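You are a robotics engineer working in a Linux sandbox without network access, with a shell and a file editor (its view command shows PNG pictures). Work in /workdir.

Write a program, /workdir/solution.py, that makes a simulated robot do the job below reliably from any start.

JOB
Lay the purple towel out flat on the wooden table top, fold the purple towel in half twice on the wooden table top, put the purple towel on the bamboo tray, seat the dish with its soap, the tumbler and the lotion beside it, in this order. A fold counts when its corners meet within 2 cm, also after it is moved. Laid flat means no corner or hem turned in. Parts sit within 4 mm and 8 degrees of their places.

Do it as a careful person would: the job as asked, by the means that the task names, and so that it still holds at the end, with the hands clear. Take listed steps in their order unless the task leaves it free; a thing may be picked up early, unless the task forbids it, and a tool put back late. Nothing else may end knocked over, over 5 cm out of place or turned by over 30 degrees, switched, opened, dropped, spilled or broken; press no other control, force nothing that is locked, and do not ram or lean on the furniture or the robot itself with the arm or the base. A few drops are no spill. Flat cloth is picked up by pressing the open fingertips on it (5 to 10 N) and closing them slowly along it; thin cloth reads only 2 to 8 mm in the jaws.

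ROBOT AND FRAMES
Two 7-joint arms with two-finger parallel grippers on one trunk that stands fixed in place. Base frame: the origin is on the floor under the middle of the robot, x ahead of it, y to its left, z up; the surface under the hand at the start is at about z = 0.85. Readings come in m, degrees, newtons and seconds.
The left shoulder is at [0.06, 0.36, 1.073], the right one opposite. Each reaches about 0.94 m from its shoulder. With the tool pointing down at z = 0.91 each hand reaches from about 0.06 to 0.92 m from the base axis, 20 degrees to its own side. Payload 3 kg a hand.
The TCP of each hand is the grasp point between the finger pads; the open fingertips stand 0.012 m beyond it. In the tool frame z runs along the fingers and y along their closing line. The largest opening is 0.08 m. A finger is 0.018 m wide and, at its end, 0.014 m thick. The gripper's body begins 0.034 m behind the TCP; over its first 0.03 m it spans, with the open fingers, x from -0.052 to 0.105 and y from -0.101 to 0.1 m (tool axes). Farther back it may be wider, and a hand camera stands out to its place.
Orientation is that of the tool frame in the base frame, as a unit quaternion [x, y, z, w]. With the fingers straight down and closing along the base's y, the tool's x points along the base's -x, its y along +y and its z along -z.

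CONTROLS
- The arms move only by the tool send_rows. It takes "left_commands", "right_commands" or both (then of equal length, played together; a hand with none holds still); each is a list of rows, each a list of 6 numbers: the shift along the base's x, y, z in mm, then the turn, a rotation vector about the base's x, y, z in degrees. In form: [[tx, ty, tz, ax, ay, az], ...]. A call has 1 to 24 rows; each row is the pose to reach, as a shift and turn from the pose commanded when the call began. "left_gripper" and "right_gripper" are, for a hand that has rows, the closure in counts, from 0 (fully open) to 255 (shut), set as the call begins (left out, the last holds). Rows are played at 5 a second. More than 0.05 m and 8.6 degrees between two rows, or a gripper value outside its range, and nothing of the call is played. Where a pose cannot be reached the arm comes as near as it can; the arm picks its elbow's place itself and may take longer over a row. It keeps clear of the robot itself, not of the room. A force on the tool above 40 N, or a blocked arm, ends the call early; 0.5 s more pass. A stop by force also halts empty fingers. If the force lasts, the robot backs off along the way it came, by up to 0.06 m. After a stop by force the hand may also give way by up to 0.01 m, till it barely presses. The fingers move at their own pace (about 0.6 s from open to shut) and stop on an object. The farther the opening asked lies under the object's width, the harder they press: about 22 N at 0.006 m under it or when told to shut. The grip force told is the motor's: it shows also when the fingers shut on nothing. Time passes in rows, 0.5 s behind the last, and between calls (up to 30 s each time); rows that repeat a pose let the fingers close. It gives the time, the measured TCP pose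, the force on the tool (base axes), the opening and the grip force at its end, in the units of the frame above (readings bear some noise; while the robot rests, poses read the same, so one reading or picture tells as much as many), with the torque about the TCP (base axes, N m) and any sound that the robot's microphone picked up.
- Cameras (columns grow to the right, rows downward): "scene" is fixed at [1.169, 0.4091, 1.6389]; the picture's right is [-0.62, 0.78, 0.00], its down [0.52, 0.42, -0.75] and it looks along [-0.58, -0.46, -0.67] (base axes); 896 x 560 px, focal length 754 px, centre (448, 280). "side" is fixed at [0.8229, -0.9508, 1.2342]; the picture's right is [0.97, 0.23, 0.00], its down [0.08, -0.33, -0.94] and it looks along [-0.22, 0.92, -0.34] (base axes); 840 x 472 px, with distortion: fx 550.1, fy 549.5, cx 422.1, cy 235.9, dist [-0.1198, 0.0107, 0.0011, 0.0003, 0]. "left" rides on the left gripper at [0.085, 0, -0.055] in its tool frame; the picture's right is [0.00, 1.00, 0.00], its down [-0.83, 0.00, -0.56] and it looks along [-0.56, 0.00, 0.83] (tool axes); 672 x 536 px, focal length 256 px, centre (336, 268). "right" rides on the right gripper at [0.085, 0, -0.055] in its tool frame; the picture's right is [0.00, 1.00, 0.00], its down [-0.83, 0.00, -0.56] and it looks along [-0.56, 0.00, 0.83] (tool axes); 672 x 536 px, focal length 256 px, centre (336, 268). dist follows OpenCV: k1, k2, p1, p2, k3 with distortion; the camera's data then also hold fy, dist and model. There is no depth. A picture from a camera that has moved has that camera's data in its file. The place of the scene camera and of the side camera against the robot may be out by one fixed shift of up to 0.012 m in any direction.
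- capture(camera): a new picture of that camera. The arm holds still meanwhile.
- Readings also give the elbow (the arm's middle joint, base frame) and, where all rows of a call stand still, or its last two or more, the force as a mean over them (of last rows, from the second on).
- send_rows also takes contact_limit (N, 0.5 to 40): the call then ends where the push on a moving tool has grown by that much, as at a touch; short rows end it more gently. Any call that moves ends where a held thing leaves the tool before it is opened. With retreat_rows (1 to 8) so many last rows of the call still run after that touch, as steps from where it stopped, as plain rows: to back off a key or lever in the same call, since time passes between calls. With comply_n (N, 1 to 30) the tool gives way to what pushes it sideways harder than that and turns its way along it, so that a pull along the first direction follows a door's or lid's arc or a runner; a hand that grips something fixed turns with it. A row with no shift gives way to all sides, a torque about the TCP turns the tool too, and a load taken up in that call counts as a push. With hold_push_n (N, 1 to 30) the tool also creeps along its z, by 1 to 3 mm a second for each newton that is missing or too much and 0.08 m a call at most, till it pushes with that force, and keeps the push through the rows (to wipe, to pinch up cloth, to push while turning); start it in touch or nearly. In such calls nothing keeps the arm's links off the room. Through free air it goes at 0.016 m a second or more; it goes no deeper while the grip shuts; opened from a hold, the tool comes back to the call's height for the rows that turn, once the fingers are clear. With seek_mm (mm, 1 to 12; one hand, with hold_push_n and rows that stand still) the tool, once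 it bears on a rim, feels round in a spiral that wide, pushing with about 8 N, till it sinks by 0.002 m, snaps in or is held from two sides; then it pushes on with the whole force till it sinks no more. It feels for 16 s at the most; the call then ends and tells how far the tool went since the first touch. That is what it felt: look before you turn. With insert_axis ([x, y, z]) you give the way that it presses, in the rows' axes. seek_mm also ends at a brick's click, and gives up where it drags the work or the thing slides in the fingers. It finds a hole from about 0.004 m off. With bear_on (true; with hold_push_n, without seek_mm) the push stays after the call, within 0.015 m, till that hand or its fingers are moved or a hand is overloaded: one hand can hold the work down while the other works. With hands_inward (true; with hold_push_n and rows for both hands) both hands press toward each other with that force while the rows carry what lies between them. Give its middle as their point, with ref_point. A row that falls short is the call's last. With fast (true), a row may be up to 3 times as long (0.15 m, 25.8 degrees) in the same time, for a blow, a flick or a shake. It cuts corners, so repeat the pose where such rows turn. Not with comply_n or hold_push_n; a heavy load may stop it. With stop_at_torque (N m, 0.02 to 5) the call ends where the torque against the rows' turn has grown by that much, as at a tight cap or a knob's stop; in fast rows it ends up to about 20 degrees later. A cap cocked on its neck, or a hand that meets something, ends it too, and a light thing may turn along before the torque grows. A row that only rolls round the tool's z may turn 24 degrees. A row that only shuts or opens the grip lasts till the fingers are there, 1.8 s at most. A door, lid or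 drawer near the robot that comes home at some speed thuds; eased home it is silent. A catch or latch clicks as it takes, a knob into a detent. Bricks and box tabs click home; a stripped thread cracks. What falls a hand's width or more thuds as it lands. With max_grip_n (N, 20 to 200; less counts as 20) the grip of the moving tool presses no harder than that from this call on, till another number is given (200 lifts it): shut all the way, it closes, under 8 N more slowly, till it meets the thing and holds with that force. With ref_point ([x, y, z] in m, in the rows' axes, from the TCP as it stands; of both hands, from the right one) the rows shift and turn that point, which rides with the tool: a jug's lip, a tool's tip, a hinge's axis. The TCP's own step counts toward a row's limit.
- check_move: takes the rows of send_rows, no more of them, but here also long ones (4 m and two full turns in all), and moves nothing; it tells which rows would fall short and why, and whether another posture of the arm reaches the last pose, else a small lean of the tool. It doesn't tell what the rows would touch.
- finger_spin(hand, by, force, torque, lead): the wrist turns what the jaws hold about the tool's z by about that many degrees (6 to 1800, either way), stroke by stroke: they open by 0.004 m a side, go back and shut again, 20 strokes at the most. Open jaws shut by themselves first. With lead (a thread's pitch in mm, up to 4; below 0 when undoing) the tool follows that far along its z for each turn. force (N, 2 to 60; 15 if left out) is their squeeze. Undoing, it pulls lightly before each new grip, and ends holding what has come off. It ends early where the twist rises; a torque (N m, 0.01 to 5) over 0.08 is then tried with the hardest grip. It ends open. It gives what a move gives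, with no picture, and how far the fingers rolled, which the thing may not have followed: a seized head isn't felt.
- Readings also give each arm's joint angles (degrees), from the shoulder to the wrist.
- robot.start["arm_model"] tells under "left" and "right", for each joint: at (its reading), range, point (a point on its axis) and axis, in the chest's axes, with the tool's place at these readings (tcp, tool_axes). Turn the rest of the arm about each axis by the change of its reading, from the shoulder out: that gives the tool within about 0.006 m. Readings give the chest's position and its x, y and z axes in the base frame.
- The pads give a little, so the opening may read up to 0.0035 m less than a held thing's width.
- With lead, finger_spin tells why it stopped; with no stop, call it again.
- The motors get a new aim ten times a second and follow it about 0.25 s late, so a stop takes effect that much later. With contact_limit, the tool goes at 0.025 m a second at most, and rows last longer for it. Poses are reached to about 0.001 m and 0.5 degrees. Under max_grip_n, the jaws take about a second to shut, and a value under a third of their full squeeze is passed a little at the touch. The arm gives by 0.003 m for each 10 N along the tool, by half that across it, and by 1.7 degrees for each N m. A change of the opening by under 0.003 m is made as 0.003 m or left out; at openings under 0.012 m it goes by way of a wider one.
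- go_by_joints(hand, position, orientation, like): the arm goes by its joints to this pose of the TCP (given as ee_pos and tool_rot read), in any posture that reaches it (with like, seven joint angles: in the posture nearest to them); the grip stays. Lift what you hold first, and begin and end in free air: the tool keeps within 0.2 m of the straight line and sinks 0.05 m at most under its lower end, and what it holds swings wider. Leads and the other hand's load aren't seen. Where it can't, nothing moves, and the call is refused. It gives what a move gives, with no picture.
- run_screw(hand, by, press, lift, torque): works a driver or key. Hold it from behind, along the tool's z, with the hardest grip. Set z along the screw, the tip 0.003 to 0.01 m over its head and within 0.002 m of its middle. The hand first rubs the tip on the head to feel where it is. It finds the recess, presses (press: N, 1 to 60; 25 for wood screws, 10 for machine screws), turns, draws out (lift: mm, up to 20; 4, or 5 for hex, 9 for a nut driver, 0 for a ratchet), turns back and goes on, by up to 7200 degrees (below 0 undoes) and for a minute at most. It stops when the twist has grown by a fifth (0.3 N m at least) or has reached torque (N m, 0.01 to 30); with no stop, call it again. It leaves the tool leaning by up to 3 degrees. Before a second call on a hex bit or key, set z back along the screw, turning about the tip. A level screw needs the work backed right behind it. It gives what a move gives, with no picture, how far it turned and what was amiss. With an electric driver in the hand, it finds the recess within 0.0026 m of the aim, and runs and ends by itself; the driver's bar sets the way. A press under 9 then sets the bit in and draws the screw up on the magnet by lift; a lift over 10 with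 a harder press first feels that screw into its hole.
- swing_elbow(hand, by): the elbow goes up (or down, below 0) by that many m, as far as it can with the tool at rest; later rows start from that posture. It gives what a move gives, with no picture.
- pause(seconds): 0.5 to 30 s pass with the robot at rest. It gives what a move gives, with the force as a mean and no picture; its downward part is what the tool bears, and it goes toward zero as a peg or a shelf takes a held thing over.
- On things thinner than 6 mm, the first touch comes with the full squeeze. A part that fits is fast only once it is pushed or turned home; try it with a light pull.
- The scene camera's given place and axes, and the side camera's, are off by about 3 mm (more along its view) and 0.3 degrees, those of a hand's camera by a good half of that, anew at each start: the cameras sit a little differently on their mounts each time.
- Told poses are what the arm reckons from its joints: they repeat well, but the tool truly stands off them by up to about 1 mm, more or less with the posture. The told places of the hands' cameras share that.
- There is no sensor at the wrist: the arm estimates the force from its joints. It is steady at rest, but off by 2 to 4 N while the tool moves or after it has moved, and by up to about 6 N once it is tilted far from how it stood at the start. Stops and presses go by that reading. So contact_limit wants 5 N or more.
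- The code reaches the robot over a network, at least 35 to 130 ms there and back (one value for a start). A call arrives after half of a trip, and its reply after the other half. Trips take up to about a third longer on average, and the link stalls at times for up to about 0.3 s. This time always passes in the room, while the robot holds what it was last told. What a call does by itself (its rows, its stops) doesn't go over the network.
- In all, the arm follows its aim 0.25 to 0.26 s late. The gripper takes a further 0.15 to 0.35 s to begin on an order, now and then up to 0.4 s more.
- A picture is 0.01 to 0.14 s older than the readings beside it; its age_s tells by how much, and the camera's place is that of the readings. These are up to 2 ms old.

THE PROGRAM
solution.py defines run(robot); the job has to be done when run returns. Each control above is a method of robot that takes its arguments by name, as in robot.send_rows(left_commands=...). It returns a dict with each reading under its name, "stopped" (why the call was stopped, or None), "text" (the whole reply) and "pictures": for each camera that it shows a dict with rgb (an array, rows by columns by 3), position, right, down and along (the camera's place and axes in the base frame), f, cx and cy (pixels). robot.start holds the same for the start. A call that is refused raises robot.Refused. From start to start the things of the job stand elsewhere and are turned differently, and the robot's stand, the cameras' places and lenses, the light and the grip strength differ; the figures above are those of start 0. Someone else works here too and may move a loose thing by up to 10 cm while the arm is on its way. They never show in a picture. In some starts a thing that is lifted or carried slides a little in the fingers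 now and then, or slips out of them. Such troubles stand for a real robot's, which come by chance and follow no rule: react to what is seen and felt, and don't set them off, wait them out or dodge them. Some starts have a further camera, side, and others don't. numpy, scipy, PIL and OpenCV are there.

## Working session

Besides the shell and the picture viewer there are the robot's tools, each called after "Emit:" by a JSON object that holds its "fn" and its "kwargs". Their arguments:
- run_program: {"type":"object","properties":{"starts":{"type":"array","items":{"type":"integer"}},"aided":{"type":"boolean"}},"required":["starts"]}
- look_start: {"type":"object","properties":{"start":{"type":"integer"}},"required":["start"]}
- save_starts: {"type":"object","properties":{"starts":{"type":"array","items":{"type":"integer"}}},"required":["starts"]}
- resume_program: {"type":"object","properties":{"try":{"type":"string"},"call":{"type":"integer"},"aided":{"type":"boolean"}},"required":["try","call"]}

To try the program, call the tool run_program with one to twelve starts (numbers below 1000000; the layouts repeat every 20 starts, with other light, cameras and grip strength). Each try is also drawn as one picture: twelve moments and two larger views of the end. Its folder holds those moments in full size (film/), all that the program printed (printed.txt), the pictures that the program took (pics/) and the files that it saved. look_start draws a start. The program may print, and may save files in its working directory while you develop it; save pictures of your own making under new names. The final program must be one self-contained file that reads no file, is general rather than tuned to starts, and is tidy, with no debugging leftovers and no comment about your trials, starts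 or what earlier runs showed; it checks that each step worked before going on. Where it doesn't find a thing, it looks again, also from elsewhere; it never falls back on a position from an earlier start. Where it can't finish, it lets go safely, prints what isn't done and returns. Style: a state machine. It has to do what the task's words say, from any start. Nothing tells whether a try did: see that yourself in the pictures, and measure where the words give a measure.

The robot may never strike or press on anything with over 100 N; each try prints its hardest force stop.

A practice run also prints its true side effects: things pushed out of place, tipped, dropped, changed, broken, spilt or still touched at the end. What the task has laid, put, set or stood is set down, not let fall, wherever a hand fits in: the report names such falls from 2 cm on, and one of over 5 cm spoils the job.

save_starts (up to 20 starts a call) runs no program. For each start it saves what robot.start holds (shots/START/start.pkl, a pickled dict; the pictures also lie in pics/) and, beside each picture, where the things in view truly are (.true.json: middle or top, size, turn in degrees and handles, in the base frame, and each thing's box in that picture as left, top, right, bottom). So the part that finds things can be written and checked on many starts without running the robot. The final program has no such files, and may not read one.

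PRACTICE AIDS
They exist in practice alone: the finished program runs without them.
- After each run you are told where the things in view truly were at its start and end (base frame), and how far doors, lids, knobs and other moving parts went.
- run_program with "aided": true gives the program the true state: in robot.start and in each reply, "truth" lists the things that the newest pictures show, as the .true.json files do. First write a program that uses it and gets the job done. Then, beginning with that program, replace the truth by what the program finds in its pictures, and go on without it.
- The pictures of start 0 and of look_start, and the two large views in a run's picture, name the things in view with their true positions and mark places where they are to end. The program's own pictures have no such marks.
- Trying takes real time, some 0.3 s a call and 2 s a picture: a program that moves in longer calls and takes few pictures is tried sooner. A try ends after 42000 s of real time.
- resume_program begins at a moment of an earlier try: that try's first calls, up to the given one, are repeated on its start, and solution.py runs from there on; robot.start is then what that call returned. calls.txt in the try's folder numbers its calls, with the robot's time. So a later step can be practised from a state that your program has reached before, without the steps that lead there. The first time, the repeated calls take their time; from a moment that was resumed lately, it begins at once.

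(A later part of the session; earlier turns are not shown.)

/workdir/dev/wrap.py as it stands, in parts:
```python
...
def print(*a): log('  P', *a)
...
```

Emit:
{"fn": "run_program", "kwargs": {"starts": [204,206,208,209,251,215,216,219,212,203,200,217]}}

```text
start 204: the program ran to its end; ended at 317 s after 214 calls; force stops 0; side effects: none; picture: runs/042_start204/film.png
truly, at the start (base frame, m): purple towel middle [0.613, 0.349, 0.862], its own corners [[0.589, 0.208, 0.853], [0.595, 0.204, 0.871], [0.686, 0.472, 0.877], [0.616, 0.499, 0.853]], 31% lying open; wooden table top top [0.885, -0.15, 0.85], turned -90.0 degrees; bamboo tray top [0.765, -0.166, 0.856], turned -90.0 degrees; ribbed soap dish middle [0.556, -0.118, 0.864], turned -3.0 degrees; guest soap middle [0.551, -0.222, 0.867], turned -58.0 degrees; teal tumbler middle [0.547, -0.304, 0.894], turned -93.0 degrees; guest lotion bottle middle [0.543, -0.37, 0.894], turned -93.0 degrees; guest goods tray middle [0.55, -0.23, 0.854], turned -93.0 degrees; bamboo guest tray middle [0.765, -0.22, 0.863], turned -90.0 degrees
truly, at the end (base frame, m): purple towel middle [0.765, -0.166, 0.868], its own corners [[0.671, -0.238, 0.87], [0.677, -0.229, 0.877], [0.675, -0.226, 0.86], [0.677, -0.233, 0.865]], 27% lying open; wooden table top top [0.885, -0.15, 0.85], turned -90.0 degrees; bamboo tray top [0.765, -0.166, 0.856], turned -90.0 degrees; ribbed soap dish middle [0.697, -0.328, 0.865], turned -90.0 degrees; guest soap middle [0.697, -0.328, 0.877], turned -90.0 degrees; teal tumbler middle [0.785, -0.327, 0.895], turned -93.0 degrees; guest lotion bottle middle [0.854, -0.328, 0.895], turned -93.0 degrees; bamboo guest tray middle [0.765, -0.22, 0.863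], turned -90.0 degrees; guest goods tray middle [0.55, -0.23, 0.854], turned -93.0 degrees; orange tablet middle [0.809, 0.485, 0.857], turned 90.0 degrees; pink tablet middle [0.83, 0.464, 0.857], turned 90.0 degrees; tablet dish middle [0.83, 0.485, 0.857], turned 90.0 degrees; white tablet middle [0.83, 0.506, 0.857], turned 90.0 degrees; yellow tablet middle [0.851, 0.485, 0.857], turned 90.0 degrees; foundation brush middle [0.91, 0.307, 0.857], turned 87.0 degrees; nail lamp start button middle [1.067, -0.401, 0.958], slid to -0.0 (shut 0.0, open 0.003)
truly, parts that move: nail lamp start button slides from 0 (shut) to 3 (open) mm: -0 at the start, -0 to -0 on the way, -0 at the end; tweezers leg turns from 6 (shut) to 0 (open) degrees: -0 at the start, -0 to -0 on the way, -0 at the end; battery tester button slides from 0 (shut) to 3 (open) mm: -0 at the start, -0 to -0 on the way, -0 at the end; toothbrush button slides from 0 (shut) to 3 (open) mm: -0 at the start, -0 to -0 on the way, -0 at the end
Done.

start 206: the program ran to its end; ended at 322 s after 214 calls; force stops 0; side effects: none; picture: runs/042_start206/film.png
truly, at the start (base frame, m): purple towel middle [0.517, 0.452, 0.862], its own corners [[0.513, 0.309, 0.853], [0.519, 0.306, 0.871], [0.573, 0.584, 0.878], [0.5, 0.601, 0.853]], 30% lying open; wooden table top top [0.785, -0.15, 0.85], turned -90.0 degrees; bamboo tray top [0.665, -0.167, 0.856], turned -90.0 degrees; ribbed soap dish middle [0.47, -0.107, 0.864], turned -5.0 degrees; guest soap middle [0.462, -0.211, 0.867], turned -60.0 degrees; teal tumbler middle [0.455, -0.293, 0.894], turned -95.0 degrees; guest lotion bottle middle [0.45, -0.358, 0.894], turned -95.0 degrees; guest goods tray middle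 [0.461, -0.219, 0.854], turned -95.0 degrees; bamboo guest tray middle [0.665, -0.22, 0.863], turned -90.0 degrees; orange tablet middle [0.709, 0.485, 0.857], turned 90.0 degrees; pink tablet middle [0.73, 0.464, 0.857], turned 90.0 degrees; worn brush head middle [0.898, 0.15, 1.043], turned -90.0 degrees; tablet dish middle [0.73, 0.485, 0.857], turned 90.0 degrees; foundation brush middle [0.81, 0.307, 0.857], turned 87.0 degrees; white tablet middle [0.73, 0.506, 0.857], turned 90.0 degrees; yellow tablet middle [0.751, 0.485, 0.857], turned 90.0 degrees
truly, at the end (base frame, m): purple towel middle [0.665, -0.164, 0.868], its own corners [[0.578, -0.24, 0.869], [0.579, -0.23, 0.878], [0.574, -0.225, 0.861], [0.58, -0.235, 0.863]], 27% lying open; wooden table top top [0.785, -0.15, 0.85], turned -90.0 degrees; bamboo tray top [0.665, -0.167, 0.856], turned -90.0 degrees; ribbed soap dish middle [0.596, -0.328, 0.865], turned -90.0 degrees; guest soap middle [0.596, -0.328, 0.877], turned -90.0 degrees; teal tumbler middle [0.684, -0.328, 0.895], turned -95.0 degrees; guest lotion bottle middle [0.753, -0.328, 0.895], turned -95.0 degrees; bamboo guest tray middle [0.665, -0.22, 0.863], turned -90.0 degrees; guest goods tray middle [0.461, -0.219, 0.854], turned -95.0 degrees; tablet dish middle [0.73, 0.485, 0.857], turned 90.0 degrees; foundation brush middle [0.81, 0.307, 0.857], turned 87.0 degrees; nail lamp start button middle [0.967, -0.401, 0.958], slid to -0.0 (shut 0.0, open 0.003); water jug middle [0.717, 0.65, 0.915], turned 180.0 degrees; powder brush middle [0.85, 0.307, 0.86], turned 94.0 degrees; worn brush head middle [0.898, 0.15, 1.043], turned -90.0 degrees; nail lamp middle [1.0, -0.365, 0.903], turned -90.0 degrees
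truly, parts that move: nail lamp start button slides from 0 (shut) to 3 (open) mm: -0 at the start, -0 to -0 on the way, -0 at the end; tweezers leg turns from 6 (shut) to 0 (open) degrees: -0 at the start, -0 to -0 on the way, -0 at the end; brush washer start button slides from 0 (shut) to 3 (open) mm: -0 at the start, -0 to -0 on the way, -0 at the end; battery tester button slides from 0 (shut) to 3 (open) mm: -0 at the start, -0 to -0 on the way, -0 at the end; toothbrush button slides from 0 (shut) to 3 (open) mm: -0 at the start, -0 to -0 on the way, -0 at the end
Done.

start 208: the program ran to its end; ended at 303 s after 214 calls; force stops 0; side effects: none; picture: runs/042_start208/film.png
truly, at the start (base frame, m): purple towel middle [0.601, 0.437, 0.862], its own corners [[0.604, 0.294, 0.853], [0.611, 0.291, 0.871], [0.65, 0.572, 0.878], [0.576, 0.585, 0.853]], 31% lying open; wooden table top top [0.835, -0.15, 0.85], turned -90.0 degrees; bamboo tray top [0.715, -0.166, 0.856], turned -90.0 degrees; ribbed soap dish middle [0.515, -0.108, 0.864], turned 0.0 degrees; guest soap middle [0.515, -0.212, 0.867], turned -55.0 degrees; teal tumbler middle [0.515, -0.294, 0.894], turned -90.0 degrees; guest lotion bottle middle [0.543, -0.358, 0.894], turned 152.0 degrees; guest goods tray middle [0.515, -0.22, 0.854], turned -90.0 degrees; worn brush head middle [0.948, 0.15, 1.043], turned -90.0 degrees; bamboo guest tray middle [0.715, -0.22, 0.863], turned -90.0 degrees; toothbrush button middle [0.935, 0.15, 0.95], slid to -0.0 (shut 0.0, open 0.003); foundation brush middle [0.86, 0.307, 0.857], turned 87.0 degrees; new brush head middle [0.912, 0.1, 0.892], turned 90.0 degrees; electric toothbrush middle [0.95, 0.15, 0.925], turned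 -90.0 degrees; powder brush middle [0.9, 0.307, 0.86], turned 94.0 degrees; pink tablet middle [0.78, 0.464, 0.857], turned 90.0 degrees
truly, at the end (base frame, m): purple towel middle [0.715, -0.166, 0.868], its own corners [[0.62, -0.237, 0.868], [0.624, -0.228, 0.876], [0.628, -0.228, 0.86], [0.632, -0.236, 0.863]], 27% lying open; wooden table top top [0.835, -0.15, 0.85], turned -90.0 degrees; bamboo tray top [0.715, -0.166, 0.856], turned -90.0 degrees; ribbed soap dish middle [0.647, -0.328, 0.865], turned -90.0 degrees; guest soap middle [0.647, -0.328, 0.877], turned -90.0 degrees; teal tumbler middle [0.734, -0.327, 0.895], turned -90.0 degrees; guest lotion bottle middle [0.803, -0.327, 0.895], turned 153.0 degrees; bamboo guest tray middle [0.715, -0.22, 0.863], turned -90.0 degrees; guest goods tray middle [0.515, -0.22, 0.854], turned -90.0 degrees; orange tablet middle [0.759, 0.485, 0.857], turned 90.0 degrees; pink tablet middle [0.78, 0.464, 0.857], turned 90.0 degrees; tablet dish middle [0.78, 0.485, 0.857], turned 90.0 degrees; white tablet middle [0.78, 0.506, 0.857], turned 90.0 degrees; yellow tablet middle [0.801, 0.485, 0.857], turned 90.0 degrees; foundation brush middle [0.86, 0.307, 0.857], turned 87.0 degrees; nail lamp start button middle [1.017, -0.401, 0.958], slid to -0.0 (shut 0.0, open 0.003)
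truly, parts that move: toothbrush button slides from 0 (shut) to 3 (open) mm: -0 at the start, -0 to -0 on the way, -0 at the end; nail lamp start button slides from 0 (shut) to 3 (open) mm: -0 at the start, -0 to -0 on the way, -0 at the end; tweezers leg turns from 6 (shut) to 0 (open) degrees: -0 at the start, -0 to -0 on the way, -0 at the end; battery tester button slides from 0 (shut) to 3 (open) mm: -0 at the start, -0 to -0 on the way, -0 at the end
Done.

start 209: the program ran to its end; ended at 324 s after 225 calls; force stops 0; side effects: none; picture: runs/042_start209/film.png
truly, at the start (base frame, m): purple towel middle [0.596, 0.427, 0.862], its own corners [[0.64, 0.291, 0.853], [0.647, 0.29, 0.871], [0.604, 0.57, 0.877], [0.53, 0.561, 0.853]], 31% lying open; wooden table top top [0.835, -0.15, 0.85], turned -90.0 degrees; bamboo tray top [0.715, -0.166, 0.856], turned -90.0 degrees; ribbed soap dish middle [0.506, -0.125, 0.864], turned -1.0 degrees; guest soap middle [0.505, -0.229, 0.867], turned -56.0 degrees; teal tumbler middle [0.504, -0.311, 0.894], turned -91.0 degrees; guest lotion bottle middle [0.503, -0.377, 0.894], turned -91.0 degrees; guest goods tray middle [0.505, -0.237, 0.854], turned -91.0 degrees; bamboo guest tray middle [0.715, -0.22, 0.863], turned -90.0 degrees; orange tablet middle [0.759, 0.485, 0.857], turned 90.0 degrees; pink tablet middle [0.78, 0.464, 0.857], turned 90.0 degrees; tablet dish middle [0.78, 0.485, 0.857], turned 90.0 degrees; white tablet middle [0.78, 0.506, 0.857], turned 90.0 degrees; yellow tablet middle [0.801, 0.485, 0.857], turned 90.0 degrees; foundation brush middle [0.86, 0.307, 0.857], turned 87.0 degrees
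truly, at the end (base frame, m): purple towel middle [0.713, -0.17, 0.868], its own corners [[0.623, -0.237, 0.871], [0.623, -0.231, 0.877], [0.615, -0.228, 0.862], [0.623, -0.238, 0.864]], 28% lying open; wooden table top top [0.835, -0.15, 0.85], turned -90.0 degrees; bamboo tray top [0.715, -0.166, 0.856], turned -90.0 degrees; ribbed soap dish middle [0.647, -0.328, 0.865], turned -90.0 degrees; guest soap middle [0.647, -0.329, 0.877], turned -90.0 degrees; teal tumbler middle [0.734, -0.327, 0.895], turned -91.0 degrees; guest lotion bottle middle [0.802, -0.328, 0.895], turned -90.0 degrees; bamboo guest tray middle [0.715, -0.22, 0.863], turned -90.0 degrees; guest goods tray middle [0.505, -0.237, 0.854], turned -91.0 degrees; tablet dish middle [0.78, 0.485, 0.857], turned 90.0 degrees; foundation brush middle [0.86, 0.307, 0.857], turned 87.0 degrees; nail lamp start button middle [1.017, -0.401, 0.958], slid to -0.0 (shut 0.0, open 0.003); water jug middle [0.767, 0.65, 0.915], turned -180.0 degrees; powder brush middle [0.9, 0.307, 0.86], turned 94.0 degrees; worn brush head middle [0.948, 0.15, 1.043], turned -90.0 degrees; nail lamp middle [1.05, -0.365, 0.903], turned -90.0 degrees
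truly, parts that move: nail lamp start button slides from 0 (shut) to 3 (open) mm: -0 at the start, -0 to -0 on the way, -0 at the end; tweezers leg turns from 6 (shut) to 0 (open) degrees: -0 at the start, -0 to -0 on the way, -0 at the end; battery tester button slides from 0 (shut) to 3 (open) mm: -0 at the start, -0 to -0 on the way, -0 at the end; toothbrush button slides from 0 (shut) to 3 (open) mm: -0 at the start, -0 to -0 on the way, -0 at the end; brush washer start button slides from 0 (shut) to 3 (open) mm: -0 at the start, -0 to -0 on the way, -0 at the end
Done.

start 251: the program ran to its end; ended at 311 s after 228 calls; force stops 0; side effects: none; picture: runs/042_start251/film.png
truly, at the start (base frame, m): purple towel middle [0.547, 0.232, 0.862], its own corners [[0.593, 0.097, 0.853], [0.6, 0.096, 0.871], [0.553, 0.375, 0.878], [0.479, 0.365, 0.853]], 31% lying open; wooden table top top [0.785, -0.3, 0.85], turned -90.0 degrees; bamboo tray top [0.665, -0.316, 0.856], turned -90.0 degrees; ribbed soap dish middle [0.467, -0.256, 0.864], turned -3.0 degrees; guest soap middle [0.462, -0.36, 0.867], turned -58.0 degrees; teal tumbler middle [0.457, -0.442, 0.894], turned -93.0 degrees; guest lotion bottle middle [0.453, -0.508, 0.894], turned -93.0 degrees; bamboo guest tray middle [0.665, -0.37, 0.863], turned -90.0 degrees; guest goods tray middle [0.461, -0.368, 0.854], turned -93.0 degrees
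truly, at the end (base frame, m): purple towel middle [0.655, -0.318, 0.868], its own corners [[0.563, -0.389, 0.87], [0.565, -0.381, 0.877], [0.562, -0.377, 0.86], [0.564, -0.383, 0.865]], 27% lying open; wooden table top top [0.785, -0.3, 0.85], turned -90.0 degrees; bamboo tray top [0.665, -0.316, 0.856], turned -90.0 degrees; ribbed soap dish middle [0.597, -0.478, 0.865], turned -90.0 degrees; guest soap middle [0.598, -0.478, 0.877], turned -90.0 degrees; teal tumbler middle [0.685, -0.478, 0.895], turned -93.0 degrees; guest lotion bottle middle [0.753, -0.478, 0.895], turned -94.0 degrees; bamboo guest tray middle [0.665, -0.37, 0.863], turned -90.0 degrees; orange tablet middle [0.709, 0.335, 0.857], turned 90.0 degrees; pink tablet middle [0.73, 0.314, 0.857], turned 90.0 degrees; tablet dish middle [0.73, 0.335, 0.857], turned 90.0 degrees; white tablet middle [0.73, 0.356, 0.857], turned 90.0 degrees; yellow tablet middle [0.751, 0.335, 0.857], turned 90.0 degrees; guest goods tray middle [0.461, -0.368, 0.854], turned -93.0 degrees; foundation brush middle [0.81, 0.157, 0.857], turned 87.0 degrees; powder brush middle [0.85, 0.157, 0.86], turned 94.0 degrees
truly, parts that move: nail lamp start button slides from 0 (shut) to 3 (open) mm: -0 at the start, -0 to -0 on the way, -0 at the end; battery tester button slides from 0 (shut) to 3 (open) mm: -0 at the start, -0 to -0 on the way, -0 at the end; tweezers leg turns from 6 (shut) to 0 (open) degrees: -0 at the start, -0 to -0 on the way, -0 at the end
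Done.

start 215: the program ran to its end; ended at 317 s after 233 calls; force stops 0; side effects: none; picture: runs/042_start215/film.png
truly, at the start (base frame, m): purple towel middle [0.568, 0.354, 0.862], its own corners [[0.584, 0.212, 0.853], [0.591, 0.209, 0.871], [0.605, 0.492, 0.878], [0.53, 0.499, 0.853]], 31% lying open; wooden table top top [0.835, -0.15, 0.85], turned -90.0 degrees; bamboo tray top [0.715, -0.167, 0.856], turned -90.0 degrees; ribbed soap dish middle [0.516, -0.115, 0.864], turned -1.0 degrees; guest soap middle [0.514, -0.219, 0.867], turned -56.0 degrees; teal tumbler middle [0.513, -0.3, 0.894], turned -91.0 degrees; guest lotion bottle middle [0.512, -0.366, 0.894], turned -91.0 degrees; guest goods tray middle [0.514, -0.227, 0.854], turned -91.0 degrees; bamboo guest tray middle [0.715, -0.22, 0.863], turned -90.0 degrees; worn brush head middle [0.948, 0.15, 1.043], turned -90.0 degrees; pink tablet middle [0.78, 0.464, 0.857], turned 90.0 degrees; orange tablet middle [0.759, 0.485, 0.857], turned 90.0 degrees; foundation brush middle [0.86, 0.307, 0.857], turned 87.0 degrees; toothbrush button middle [0.935, 0.15, 0.95], slid to -0.0 (shut 0.0, open 0.003)
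truly, at the end (base frame, m): purple towel middle [0.706, -0.168, 0.868], its own corners [[0.614, -0.236, 0.871], [0.613, -0.227, 0.877], [0.615, -0.231, 0.86], [0.62, -0.236, 0.864]], 27% lying open; wooden table top top [0.835, -0.15, 0.85], turned -90.0 degrees; bamboo tray top [0.715, -0.167, 0.856], turned -90.0 degrees; ribbed soap dish middle [0.646, -0.328, 0.865], turned -90.0 degrees; guest soap middle [0.645, -0.328, 0.877], turned -90.0 degrees; teal tumbler middle [0.733, -0.328, 0.895], turned -90.0 degrees; guest lotion bottle middle [0.802, -0.329, 0.895], turned -90.0 degrees; bamboo guest tray middle [0.715, -0.22, 0.863], turned -90.0 degrees; guest goods tray middle [0.514, -0.227, 0.854], turned -91.0 degrees; orange tablet middle [0.759, 0.485, 0.857], turned 90.0 degrees; pink tablet middle [0.78, 0.464, 0.857], turned 90.0 degrees; tablet dish middle [0.78, 0.485, 0.857], turned 90.0 degrees; white tablet middle [0.78, 0.506, 0.857], turned 90.0 degrees; yellow tablet middle [0.801, 0.485, 0.857], turned 90.0 degrees; foundation brush middle [0.86, 0.307, 0.857], turned 87.0 degrees; nail lamp start button middle [1.017, -0.401, 0.958], slid to -0.0 (shut 0.0, open 0.003)
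truly, parts that move: toothbrush button slides from 0 (shut) to 3 (open) mm: -0 at the start, -0 to -0 on the way, -0 at the end; nail lamp start button slides from 0 (shut) to 3 (open) mm: -0 at the start, -0 to -0 on the way, -0 at the end; tweezers leg turns from 6 (shut) to 0 (open) degrees: -0 at the start, -0 to -0 on the way, -0 at the end; battery tester button slides from 0 (shut) to 3 (open) mm: -0 at the start, -0 to -0 on the way, -0 at the end
take_item: the tumbler is no longer there
Done.

start 216: the program ran to its end; ended at 329 s after 237 calls; force stops 0; side effects: none; picture: runs/042_start216/film.png
truly, at the start (base frame, m): purple towel middle [0.628, 0.323, 0.862], its own corners [[0.635, 0.18, 0.853], [0.642, 0.177, 0.871], [0.673, 0.459, 0.878], [0.599, 0.47, 0.853]], 31% lying open; wooden table top top [0.885, -0.15, 0.85], turned -90.0 degrees; bamboo tray top [0.765, -0.167, 0.856], turned -90.0 degrees; ribbed soap dish middle [0.551, -0.129, 0.864], turned -2.0 degrees; guest soap middle [0.547, -0.232, 0.867], turned -57.0 degrees; teal tumbler middle [0.544, -0.314, 0.894], turned -92.0 degrees; guest lotion bottle middle [0.542, -0.38, 0.894], turned -92.0 degrees; guest goods tray middle [0.547, -0.24, 0.854], turned -92.0 degrees; bamboo guest tray middle [0.765, -0.22, 0.863], turned -90.0 degrees; worn brush head middle [0.998, 0.15, 1.043], turned -90.0 degrees; foundation brush middle [0.91, 0.307, 0.857], turned 87.0 degrees; toothbrush button middle [0.985, 0.15, 0.95], slid to -0.0 (shut 0.0, open 0.003); pink tablet middle [0.83, 0.464, 0.857], turned 90.0 degrees; orange tablet middle [0.809, 0.485, 0.857], turned 90.0 degrees
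truly, at the end (base frame, m): purple towel middle [0.758, -0.167, 0.868], its own corners [[0.665, -0.239, 0.871], [0.664, -0.226, 0.878], [0.669, -0.23, 0.86], [0.671, -0.232, 0.865]], 27% lying open; wooden table top top [0.885, -0.15, 0.85], turned -90.0 degrees; bamboo tray top [0.765, -0.167, 0.856], turned -90.0 degrees; ribbed soap dish middle [0.697, -0.329, 0.865], turned -90.0 degrees; guest soap middle [0.697, -0.329, 0.877], turned -90.0 degrees; teal tumbler middle [0.785, -0.328, 0.895], turned -92.0 degrees; guest lotion bottle middle [0.854, -0.328, 0.895], turned -92.0 degrees; bamboo guest tray middle [0.765, -0.22, 0.863], turned -90.0 degrees; guest goods tray middle [0.547, -0.24, 0.854], turned -92.0 degrees; orange tablet middle [0.809, 0.485, 0.857], turned 90.0 degrees; pink tablet middle [0.83, 0.464, 0.857], turned 90.0 degrees; tablet dish middle [0.83, 0.485, 0.857], turned 90.0 degrees; white tablet middle [0.83, 0.506, 0.857], turned 90.0 degrees; yellow tablet middle [0.851, 0.485, 0.857], turned 90.0 degrees; foundation brush middle [0.91, 0.307, 0.857], turned 87.0 degrees; nail lamp start button middle [1.067, -0.401, 0.958], slid to -0.0 (shut 0.0, open 0.003)
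truly, parts that move: toothbrush button slides from 0 (shut) to 3 (open) mm: -0 at the start, -0 to -0 on the way, -0 at the end; nail lamp start button slides from 0 (shut) to 3 (open) mm: -0 at the start, -0 to -0 on the way, -0 at the end; tweezers leg turns from 6 (shut) to 0 (open) degrees: -0 at the start, -0 to -0 on the way, -0 at the end; battery tester button slides from 0 (shut) to 3 (open) mm: -0 at the start, -0 to -0 on the way, -0 at the end
Done.

start 219: the program ran to its end; ended at 310 s after 219 calls; force stops 0; side effects: none; picture: runs/042_start219/film.png
truly, at the start (base frame, m): purple towel middle [0.624, 0.351, 0.862], its own corners [[0.624, 0.208, 0.853], [0.631, 0.205, 0.871], [0.676, 0.484, 0.878], [0.602, 0.499, 0.853]], 31% lying open; wooden table top top [0.835, -0.2, 0.85], turned -90.0 degrees; bamboo tray top [0.715, -0.217, 0.856], turned -90.0 degrees; ribbed soap dish middle [0.494, -0.182, 0.864], turned 0.0 degrees; guest soap middle [0.495, -0.286, 0.867], turned -55.0 degrees; teal tumbler middle [0.495, -0.368, 0.894], turned -90.0 degrees; guest lotion bottle middle [0.495, -0.434, 0.894], turned -90.0 degrees; guest goods tray middle [0.495, -0.294, 0.854], turned -90.0 degrees; bamboo guest tray middle [0.715, -0.27, 0.863], turned -90.0 degrees; worn brush head middle [0.948, 0.1, 1.043], turned -90.0 degrees
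truly, at the end (base frame, m): purple towel middle [0.716, -0.217, 0.868], its own corners [[0.623, -0.288, 0.87], [0.626, -0.278, 0.877], [0.627, -0.277, 0.86], [0.629, -0.283, 0.865]], 27% lying open; wooden table top top [0.835, -0.2, 0.85], turned -90.0 degrees; bamboo tray top [0.715, -0.216, 0.856], turned -90.0 degrees; ribbed soap dish middle [0.647, -0.378, 0.865], turned 90.0 degrees; guest soap middle [0.647, -0.378, 0.877], turned -90.0 degrees; teal tumbler middle [0.735, -0.378, 0.895], turned -90.0 degrees; guest lotion bottle middle [0.802, -0.378, 0.895], turned -90.0 degrees; bamboo guest tray middle [0.715, -0.27, 0.863], turned -90.0 degrees; guest goods tray middle [0.495, -0.294, 0.854], turned -90.0 degrees; pink tablet middle [0.78, 0.414, 0.857], turned 90.0 degrees; tablet dish middle [0.78, 0.435, 0.857], turned 90.0 degrees; foundation brush middle [0.86, 0.257, 0.857], turned 87.0 degrees; nail lamp start button middle [1.017, -0.451, 0.958], slid to -0.0 (shut 0.0, open 0.003); water jug middle [0.767, 0.6, 0.915], turned 180.0 degrees; powder brush middle [0.9, 0.257, 0.86], turned 94.0 degrees; worn brush head middle [0.948, 0.1, 1.043], turned -90.0 degrees
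truly, parts that move: nail lamp start button slides from 0 (shut) to 3 (open) mm: -0 at the start, -0 to -0 on the way, -0 at the end; tweezers leg turns from 6 (shut) to 0 (open) degrees: -0 at the start, -0 to -0 on the way, -0 at the end; toothbrush button slides from 0 (shut) to 3 (open) mm: -0 at the start, -0 to -0 on the way, -0 at the end; brush washer start button slides from 0 (shut) to 3 (open) mm: -0 at the start, -0 to -0 on the way, -0 at the end; battery tester button slides from 0 (shut) to 3 (open) mm: -0 at the start, -0 to -0 on the way, -0 at the end
Done.

start 212: the program ran to its end; ended at 403 s after 290 calls; force stops 0; side effects: none; picture: runs/042_start212/film.png
truly, at the start (base frame, m): purple towel middle [0.683, 0.444, 0.862], its own corners [[0.679, 0.301, 0.853], [0.686, 0.298, 0.871], [0.738, 0.576, 0.878], [0.665, 0.593, 0.853]], 31% lying open; wooden table top top [0.935, -0.1, 0.85], turned -90.0 degrees; bamboo tray top [0.815, -0.116, 0.856], turned -90.0 degrees; ribbed soap dish middle [0.617, -0.063, 0.864], turned -3.0 degrees; guest soap middle [0.611, -0.167, 0.867], turned -58.0 degrees; teal tumbler middle [0.607, -0.249, 0.894], turned -93.0 degrees; guest lotion bottle middle [0.603, -0.315, 0.894], turned -93.0 degrees; guest goods tray middle [0.611, -0.175, 0.854], turned -93.0 degrees; bamboo guest tray middle [0.815, -0.17, 0.863], turned -90.0 degrees
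truly, at the end (base frame, m): purple towel middle [0.805, -0.117, 0.868], its own corners [[0.707, -0.187, 0.87], [0.711, -0.179, 0.877], [0.721, -0.179, 0.859], [0.718, -0.184, 0.864]], 27% lying open; wooden table top top [0.935, -0.1, 0.85], turned -90.0 degrees; bamboo tray top [0.815, -0.116, 0.856], turned -90.0 degrees; ribbed soap dish middle [0.747, -0.278, 0.865], turned -90.0 degrees; guest soap middle [0.746, -0.279, 0.877], turned -90.0 degrees; teal tumbler middle [0.532, -0.21, 0.878], turned -115.0 degrees; guest lotion bottle middle [0.603, -0.315, 0.894], turned -93.0 degrees; orange tablet middle [0.859, 0.535, 0.857], turned 90.0 degrees; pink tablet middle [0.88, 0.514, 0.857], turned 90.0 degrees; tablet dish middle [0.88, 0.535, 0.857], turned 90.0 degrees; white tablet middle [0.88, 0.556, 0.857], turned 90.0 degrees; yellow tablet middle [0.901, 0.535, 0.857], turned 90.0 degrees; bamboo guest tray middle [0.815, -0.17, 0.863], turned -90.0 degrees; foundation brush middle [0.96, 0.357, 0.857], turned 87.0 degrees; guest goods tray middle [0.611, -0.175, 0.854], turned -93.0 degrees; powder brush middle [1.0, 0.357, 0.86], turned 94.0 degrees
truly, parts that move: nail lamp start button slides from 0 (shut) to 3 (open) mm: -0 at the start, -0 to -0 on the way, -0 at the end; tweezers leg turns from 6 (shut) to 0 (open) degrees: -0 at the start, -0 to -0 on the way, -0 at the end; battery tester button slides from 0 (shut) to 3 (open) mm: -0 at the start, -0 to -0 on the way, -0 at the end; toothbrush button slides from 0 (shut) to 3 (open) mm: -0 at the start, -0 to -0 on the way, -0 at the end
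put_item: stopped in row 6 (right hand): the held thing left the tool; the commanded pose is now the measured one
stand_up: the toppled tumbler is no longer there
stand_up: the toppled tumbler is no longer there
stand_up: the toppled tumbler is no longer there
stand_up: the toppled tumbler is no longer there
stand_up: the toppled tumbler is no longer there
stand_up: the toppled tumbler is no longer there
Not done: seat the tumbler, seat the lotion

start 203: the program ran to its end; ended at 350 s after 257 calls; force stops 0; side effects: none; picture: runs/042_start203/film.png
truly, at the start (base frame, m): purple towel middle [0.565, 0.33, 0.862], its own corners [[0.61, 0.194, 0.853], [0.617, 0.193, 0.871], [0.572, 0.472, 0.877], [0.498, 0.464, 0.853]], 31% lying open; wooden table top top [0.835, -0.2, 0.85], turned -90.0 degrees; bamboo tray top [0.715, -0.217, 0.856], turned -90.0 degrees; ribbed soap dish middle [0.519, -0.174, 0.864], turned -2.0 degrees; guest soap middle [0.515, -0.278, 0.867], turned -57.0 degrees; teal tumbler middle [0.512, -0.36, 0.894], turned -92.0 degrees; guest lotion bottle middle [0.51, -0.426, 0.894], turned -92.0 degrees; guest goods tray middle [0.515, -0.286, 0.854], turned -92.0 degrees; bamboo guest tray middle [0.715, -0.27, 0.863], turned -90.0 degrees; worn brush head middle [0.948, 0.1, 1.043], turned -90.0 degrees; pink tablet middle [0.78, 0.414, 0.857], turned 90.0 degrees; foundation brush middle [0.86, 0.257, 0.857], turned 87.0 degrees; orange tablet middle [0.759, 0.435, 0.857], turned 90.0 degrees; tablet dish middle [0.78, 0.435, 0.857], turned 90.0 degrees; yellow tablet middle [0.801, 0.435, 0.857], turned 90.0 degrees; white tablet middle [0.78, 0.456, 0.857], turned 90.0 degrees
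truly, at the end (base frame, m): purple towel middle [0.708, -0.221, 0.868], its own corners [[0.617, -0.289, 0.87], [0.616, -0.279, 0.877], [0.615, -0.281, 0.86], [0.621, -0.289, 0.863]], 27% lying open; wooden table top top [0.835, -0.2, 0.85], turned -90.0 degrees; bamboo tray top [0.715, -0.216, 0.856], turned -90.0 degrees; ribbed soap dish middle [0.647, -0.378, 0.865], turned -90.0 degrees; guest soap middle [0.647, -0.378, 0.877], turned -90.0 degrees; teal tumbler middle [0.734, -0.378, 0.895], turned -92.0 degrees; guest lotion bottle middle [0.803, -0.378, 0.895], turned -92.0 degrees; bamboo guest tray middle [0.715, -0.27, 0.863], turned -90.0 degrees; guest goods tray middle [0.515, -0.286, 0.854], turned -92.0 degrees; orange tablet middle [0.759, 0.435, 0.857], turned 90.0 degrees; pink tablet middle [0.78, 0.414, 0.857], turned 90.0 degrees; tablet dish middle [0.78, 0.435, 0.857], turned 90.0 degrees; foundation brush middle [0.86, 0.257, 0.857], turned 87.0 degrees; nail lamp start button middle [1.017, -0.451, 0.958], slid to -0.0 (shut 0.0, open 0.003); water jug middle [0.767, 0.6, 0.915], turned 180.0 degrees; powder brush middle [0.9, 0.257, 0.86], turned 94.0 degrees
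truly, parts that move: nail lamp start button slides from 0 (shut) to 3 (open) mm: -0 at the start, -0 to -0 on the way, -0 at the end; tweezers leg turns from 6 (shut) to 0 (open) degrees: -0 at the start, -0 to -0 on the way, -0 at the end; toothbrush button slides from 0 (shut) to 3 (open) mm: -0 at the start, -0 to -0 on the way, -0 at the end; battery tester button slides from 0 (shut) to 3 (open) mm: -0 at the start, -0 to -0 on the way, -0 at the end
Done.

start 200: the program ran to its end; ended at 328 s after 241 calls; force stops 0; side effects: none; picture: runs/042_start200/film.png
truly, at the start (base frame, m): purple towel middle [0.654, 0.28, 0.862], its own corners [[0.699, 0.144, 0.853], [0.707, 0.143, 0.871], [0.661, 0.422, 0.877], [0.587, 0.414, 0.853]], 31% lying open; wooden table top top [0.935, -0.3, 0.85], turned -90.0 degrees; bamboo tray top [0.815, -0.317, 0.856], turned -90.0 degrees; ribbed soap dish middle [0.608, -0.259, 0.864], turned 1.0 degrees; guest soap middle [0.611, -0.363, 0.867], turned -54.0 degrees; teal tumbler middle [0.613, -0.445, 0.894], turned -89.0 degrees; guest lotion bottle middle [0.591, -0.506, 0.894], turned -99.0 degrees; guest goods tray middle [0.611, -0.371, 0.854], turned -89.0 degrees; bamboo guest tray middle [0.815, -0.37, 0.863], turned -90.0 degrees; orange tablet middle [0.859, 0.335, 0.857], turned 90.0 degrees; pink tablet middle [0.88, 0.314, 0.857], turned 90.0 degrees; tablet dish middle [0.88, 0.335, 0.857], turned 90.0 degrees
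truly, at the end (base frame, m): purple towel middle [0.808, -0.315, 0.868], its own corners [[0.716, -0.386, 0.87], [0.718, -0.375, 0.878], [0.716, -0.377, 0.861], [0.721, -0.383, 0.864]], 27% lying open; wooden table top top [0.935, -0.3, 0.85], turned -90.0 degrees; bamboo tray top [0.815, -0.317, 0.856], turned -90.0 degrees; ribbed soap dish middle [0.747, -0.478, 0.865], turned 90.0 degrees; guest soap middle [0.747, -0.477, 0.877], turned -90.0 degrees; teal tumbler middle [0.834, -0.479, 0.895], turned -89.0 degrees; guest lotion bottle middle [0.903, -0.478, 0.895], turned -99.0 degrees; bamboo guest tray middle [0.815, -0.37, 0.863], turned -90.0 degrees; guest goods tray middle [0.611, -0.371, 0.854], turned -89.0 degrees; orange tablet middle [0.859, 0.335, 0.857], turned 90.0 degrees; pink tablet middle [0.88, 0.314, 0.857], turned 90.0 degrees; tablet dish middle [0.88, 0.335, 0.857], turned 90.0 degrees; white tablet middle [0.88, 0.356, 0.857], turned 90.0 degrees; yellow tablet middle [0.901, 0.335, 0.857], turned 90.0 degrees; foundation brush middle [0.96, 0.157, 0.857], turned 87.0 degrees; powder brush middle [1.0, 0.157, 0.86], turned 94.0 degrees
truly, parts that move: nail lamp start button slides from 0 (shut) to 3 (open) mm: -0 at the start, -0 to -0 on the way, -0 at the end; tweezers leg turns from 6 (shut) to 0 (open) degrees: -0 at the start, -0 to -0 on the way, -0 at the end; battery tester button slides from 0 (shut) to 3 (open) mm: -0 at the start, -0 to -0 on the way, -0 at the end; toothbrush button slides from 0 (shut) to 3 (open) mm: -0 at the start, -0 to -0 on the way, -0 at the end
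Done.

start 217: the program ran to its end; ended at 346 s after 242 calls; force stops 0; side effects: none; picture: runs/042_start217/film.png
truly, at the start (base frame, m): purple towel middle [0.706, 0.242, 0.862], its own corners [[0.727, 0.101, 0.853], [0.734, 0.098, 0.871], [0.737, 0.381, 0.878], [0.663, 0.386, 0.853]], 31% lying open; wooden table top top [0.935, -0.25, 0.85], turned -90.0 degrees; bamboo tray top [0.815, -0.267, 0.856], turned -90.0 degrees; ribbed soap dish middle [0.62, -0.235, 0.864], turned -2.0 degrees; guest soap middle [0.617, -0.339, 0.867], turned -57.0 degrees; teal tumbler middle [0.614, -0.421, 0.894], turned -92.0 degrees; guest lotion bottle middle [0.611, -0.487, 0.894], turned -92.0 degrees; guest goods tray middle [0.616, -0.347, 0.854], turned -92.0 degrees
truly, at the end (base frame, m): purple towel middle [0.807, -0.267, 0.868], its own corners [[0.714, -0.336, 0.87], [0.716, -0.325, 0.877], [0.713, -0.328, 0.859], [0.717, -0.334, 0.864]], 28% lying open; wooden table top top [0.935, -0.25, 0.85], turned -90.0 degrees; bamboo tray top [0.815, -0.267, 0.856], turned -90.0 degrees; ribbed soap dish middle [0.747, -0.429, 0.865], turned -90.0 degrees; guest soap middle [0.747, -0.429, 0.877], turned -90.0 degrees; teal tumbler middle [0.834, -0.428, 0.895], turned -93.0 degrees; guest lotion bottle middle [0.902, -0.428, 0.895], turned -89.0 degrees; bamboo guest tray middle [0.815, -0.32, 0.863], turned -90.0 degrees; guest goods tray middle [0.616, -0.347, 0.854], turned -92.0 degrees; orange tablet middle [0.859, 0.385, 0.857], turned 90.0 degrees; pink tablet middle [0.88, 0.364, 0.857], turned 90.0 degrees; tablet dish middle [0.88, 0.385, 0.857], turned 90.0 degrees; white tablet middle [0.88, 0.406, 0.857],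 turned 90.0 degrees; yellow tablet middle [0.901, 0.385, 0.857], turned 90.0 degrees; foundation brush middle [0.96, 0.207, 0.857], turned 87.0 degrees; powder brush middle [1.0, 0.207, 0.86], turned 94.0 degrees
truly, parts that move: tweezers leg turns from 6 (shut) to 0 (open) degrees: -0 at the start, -0 to -0 on the way, -0 at the end; toothbrush button slides from 0 (shut) to 3 (open) mm: -0 at the start, -0 to -0 on the way, -0 at the end; battery tester button slides from 0 (shut) to 3 (open) mm: -0 at the start, -0 to -0 on the way, -0 at the end
Done.
```

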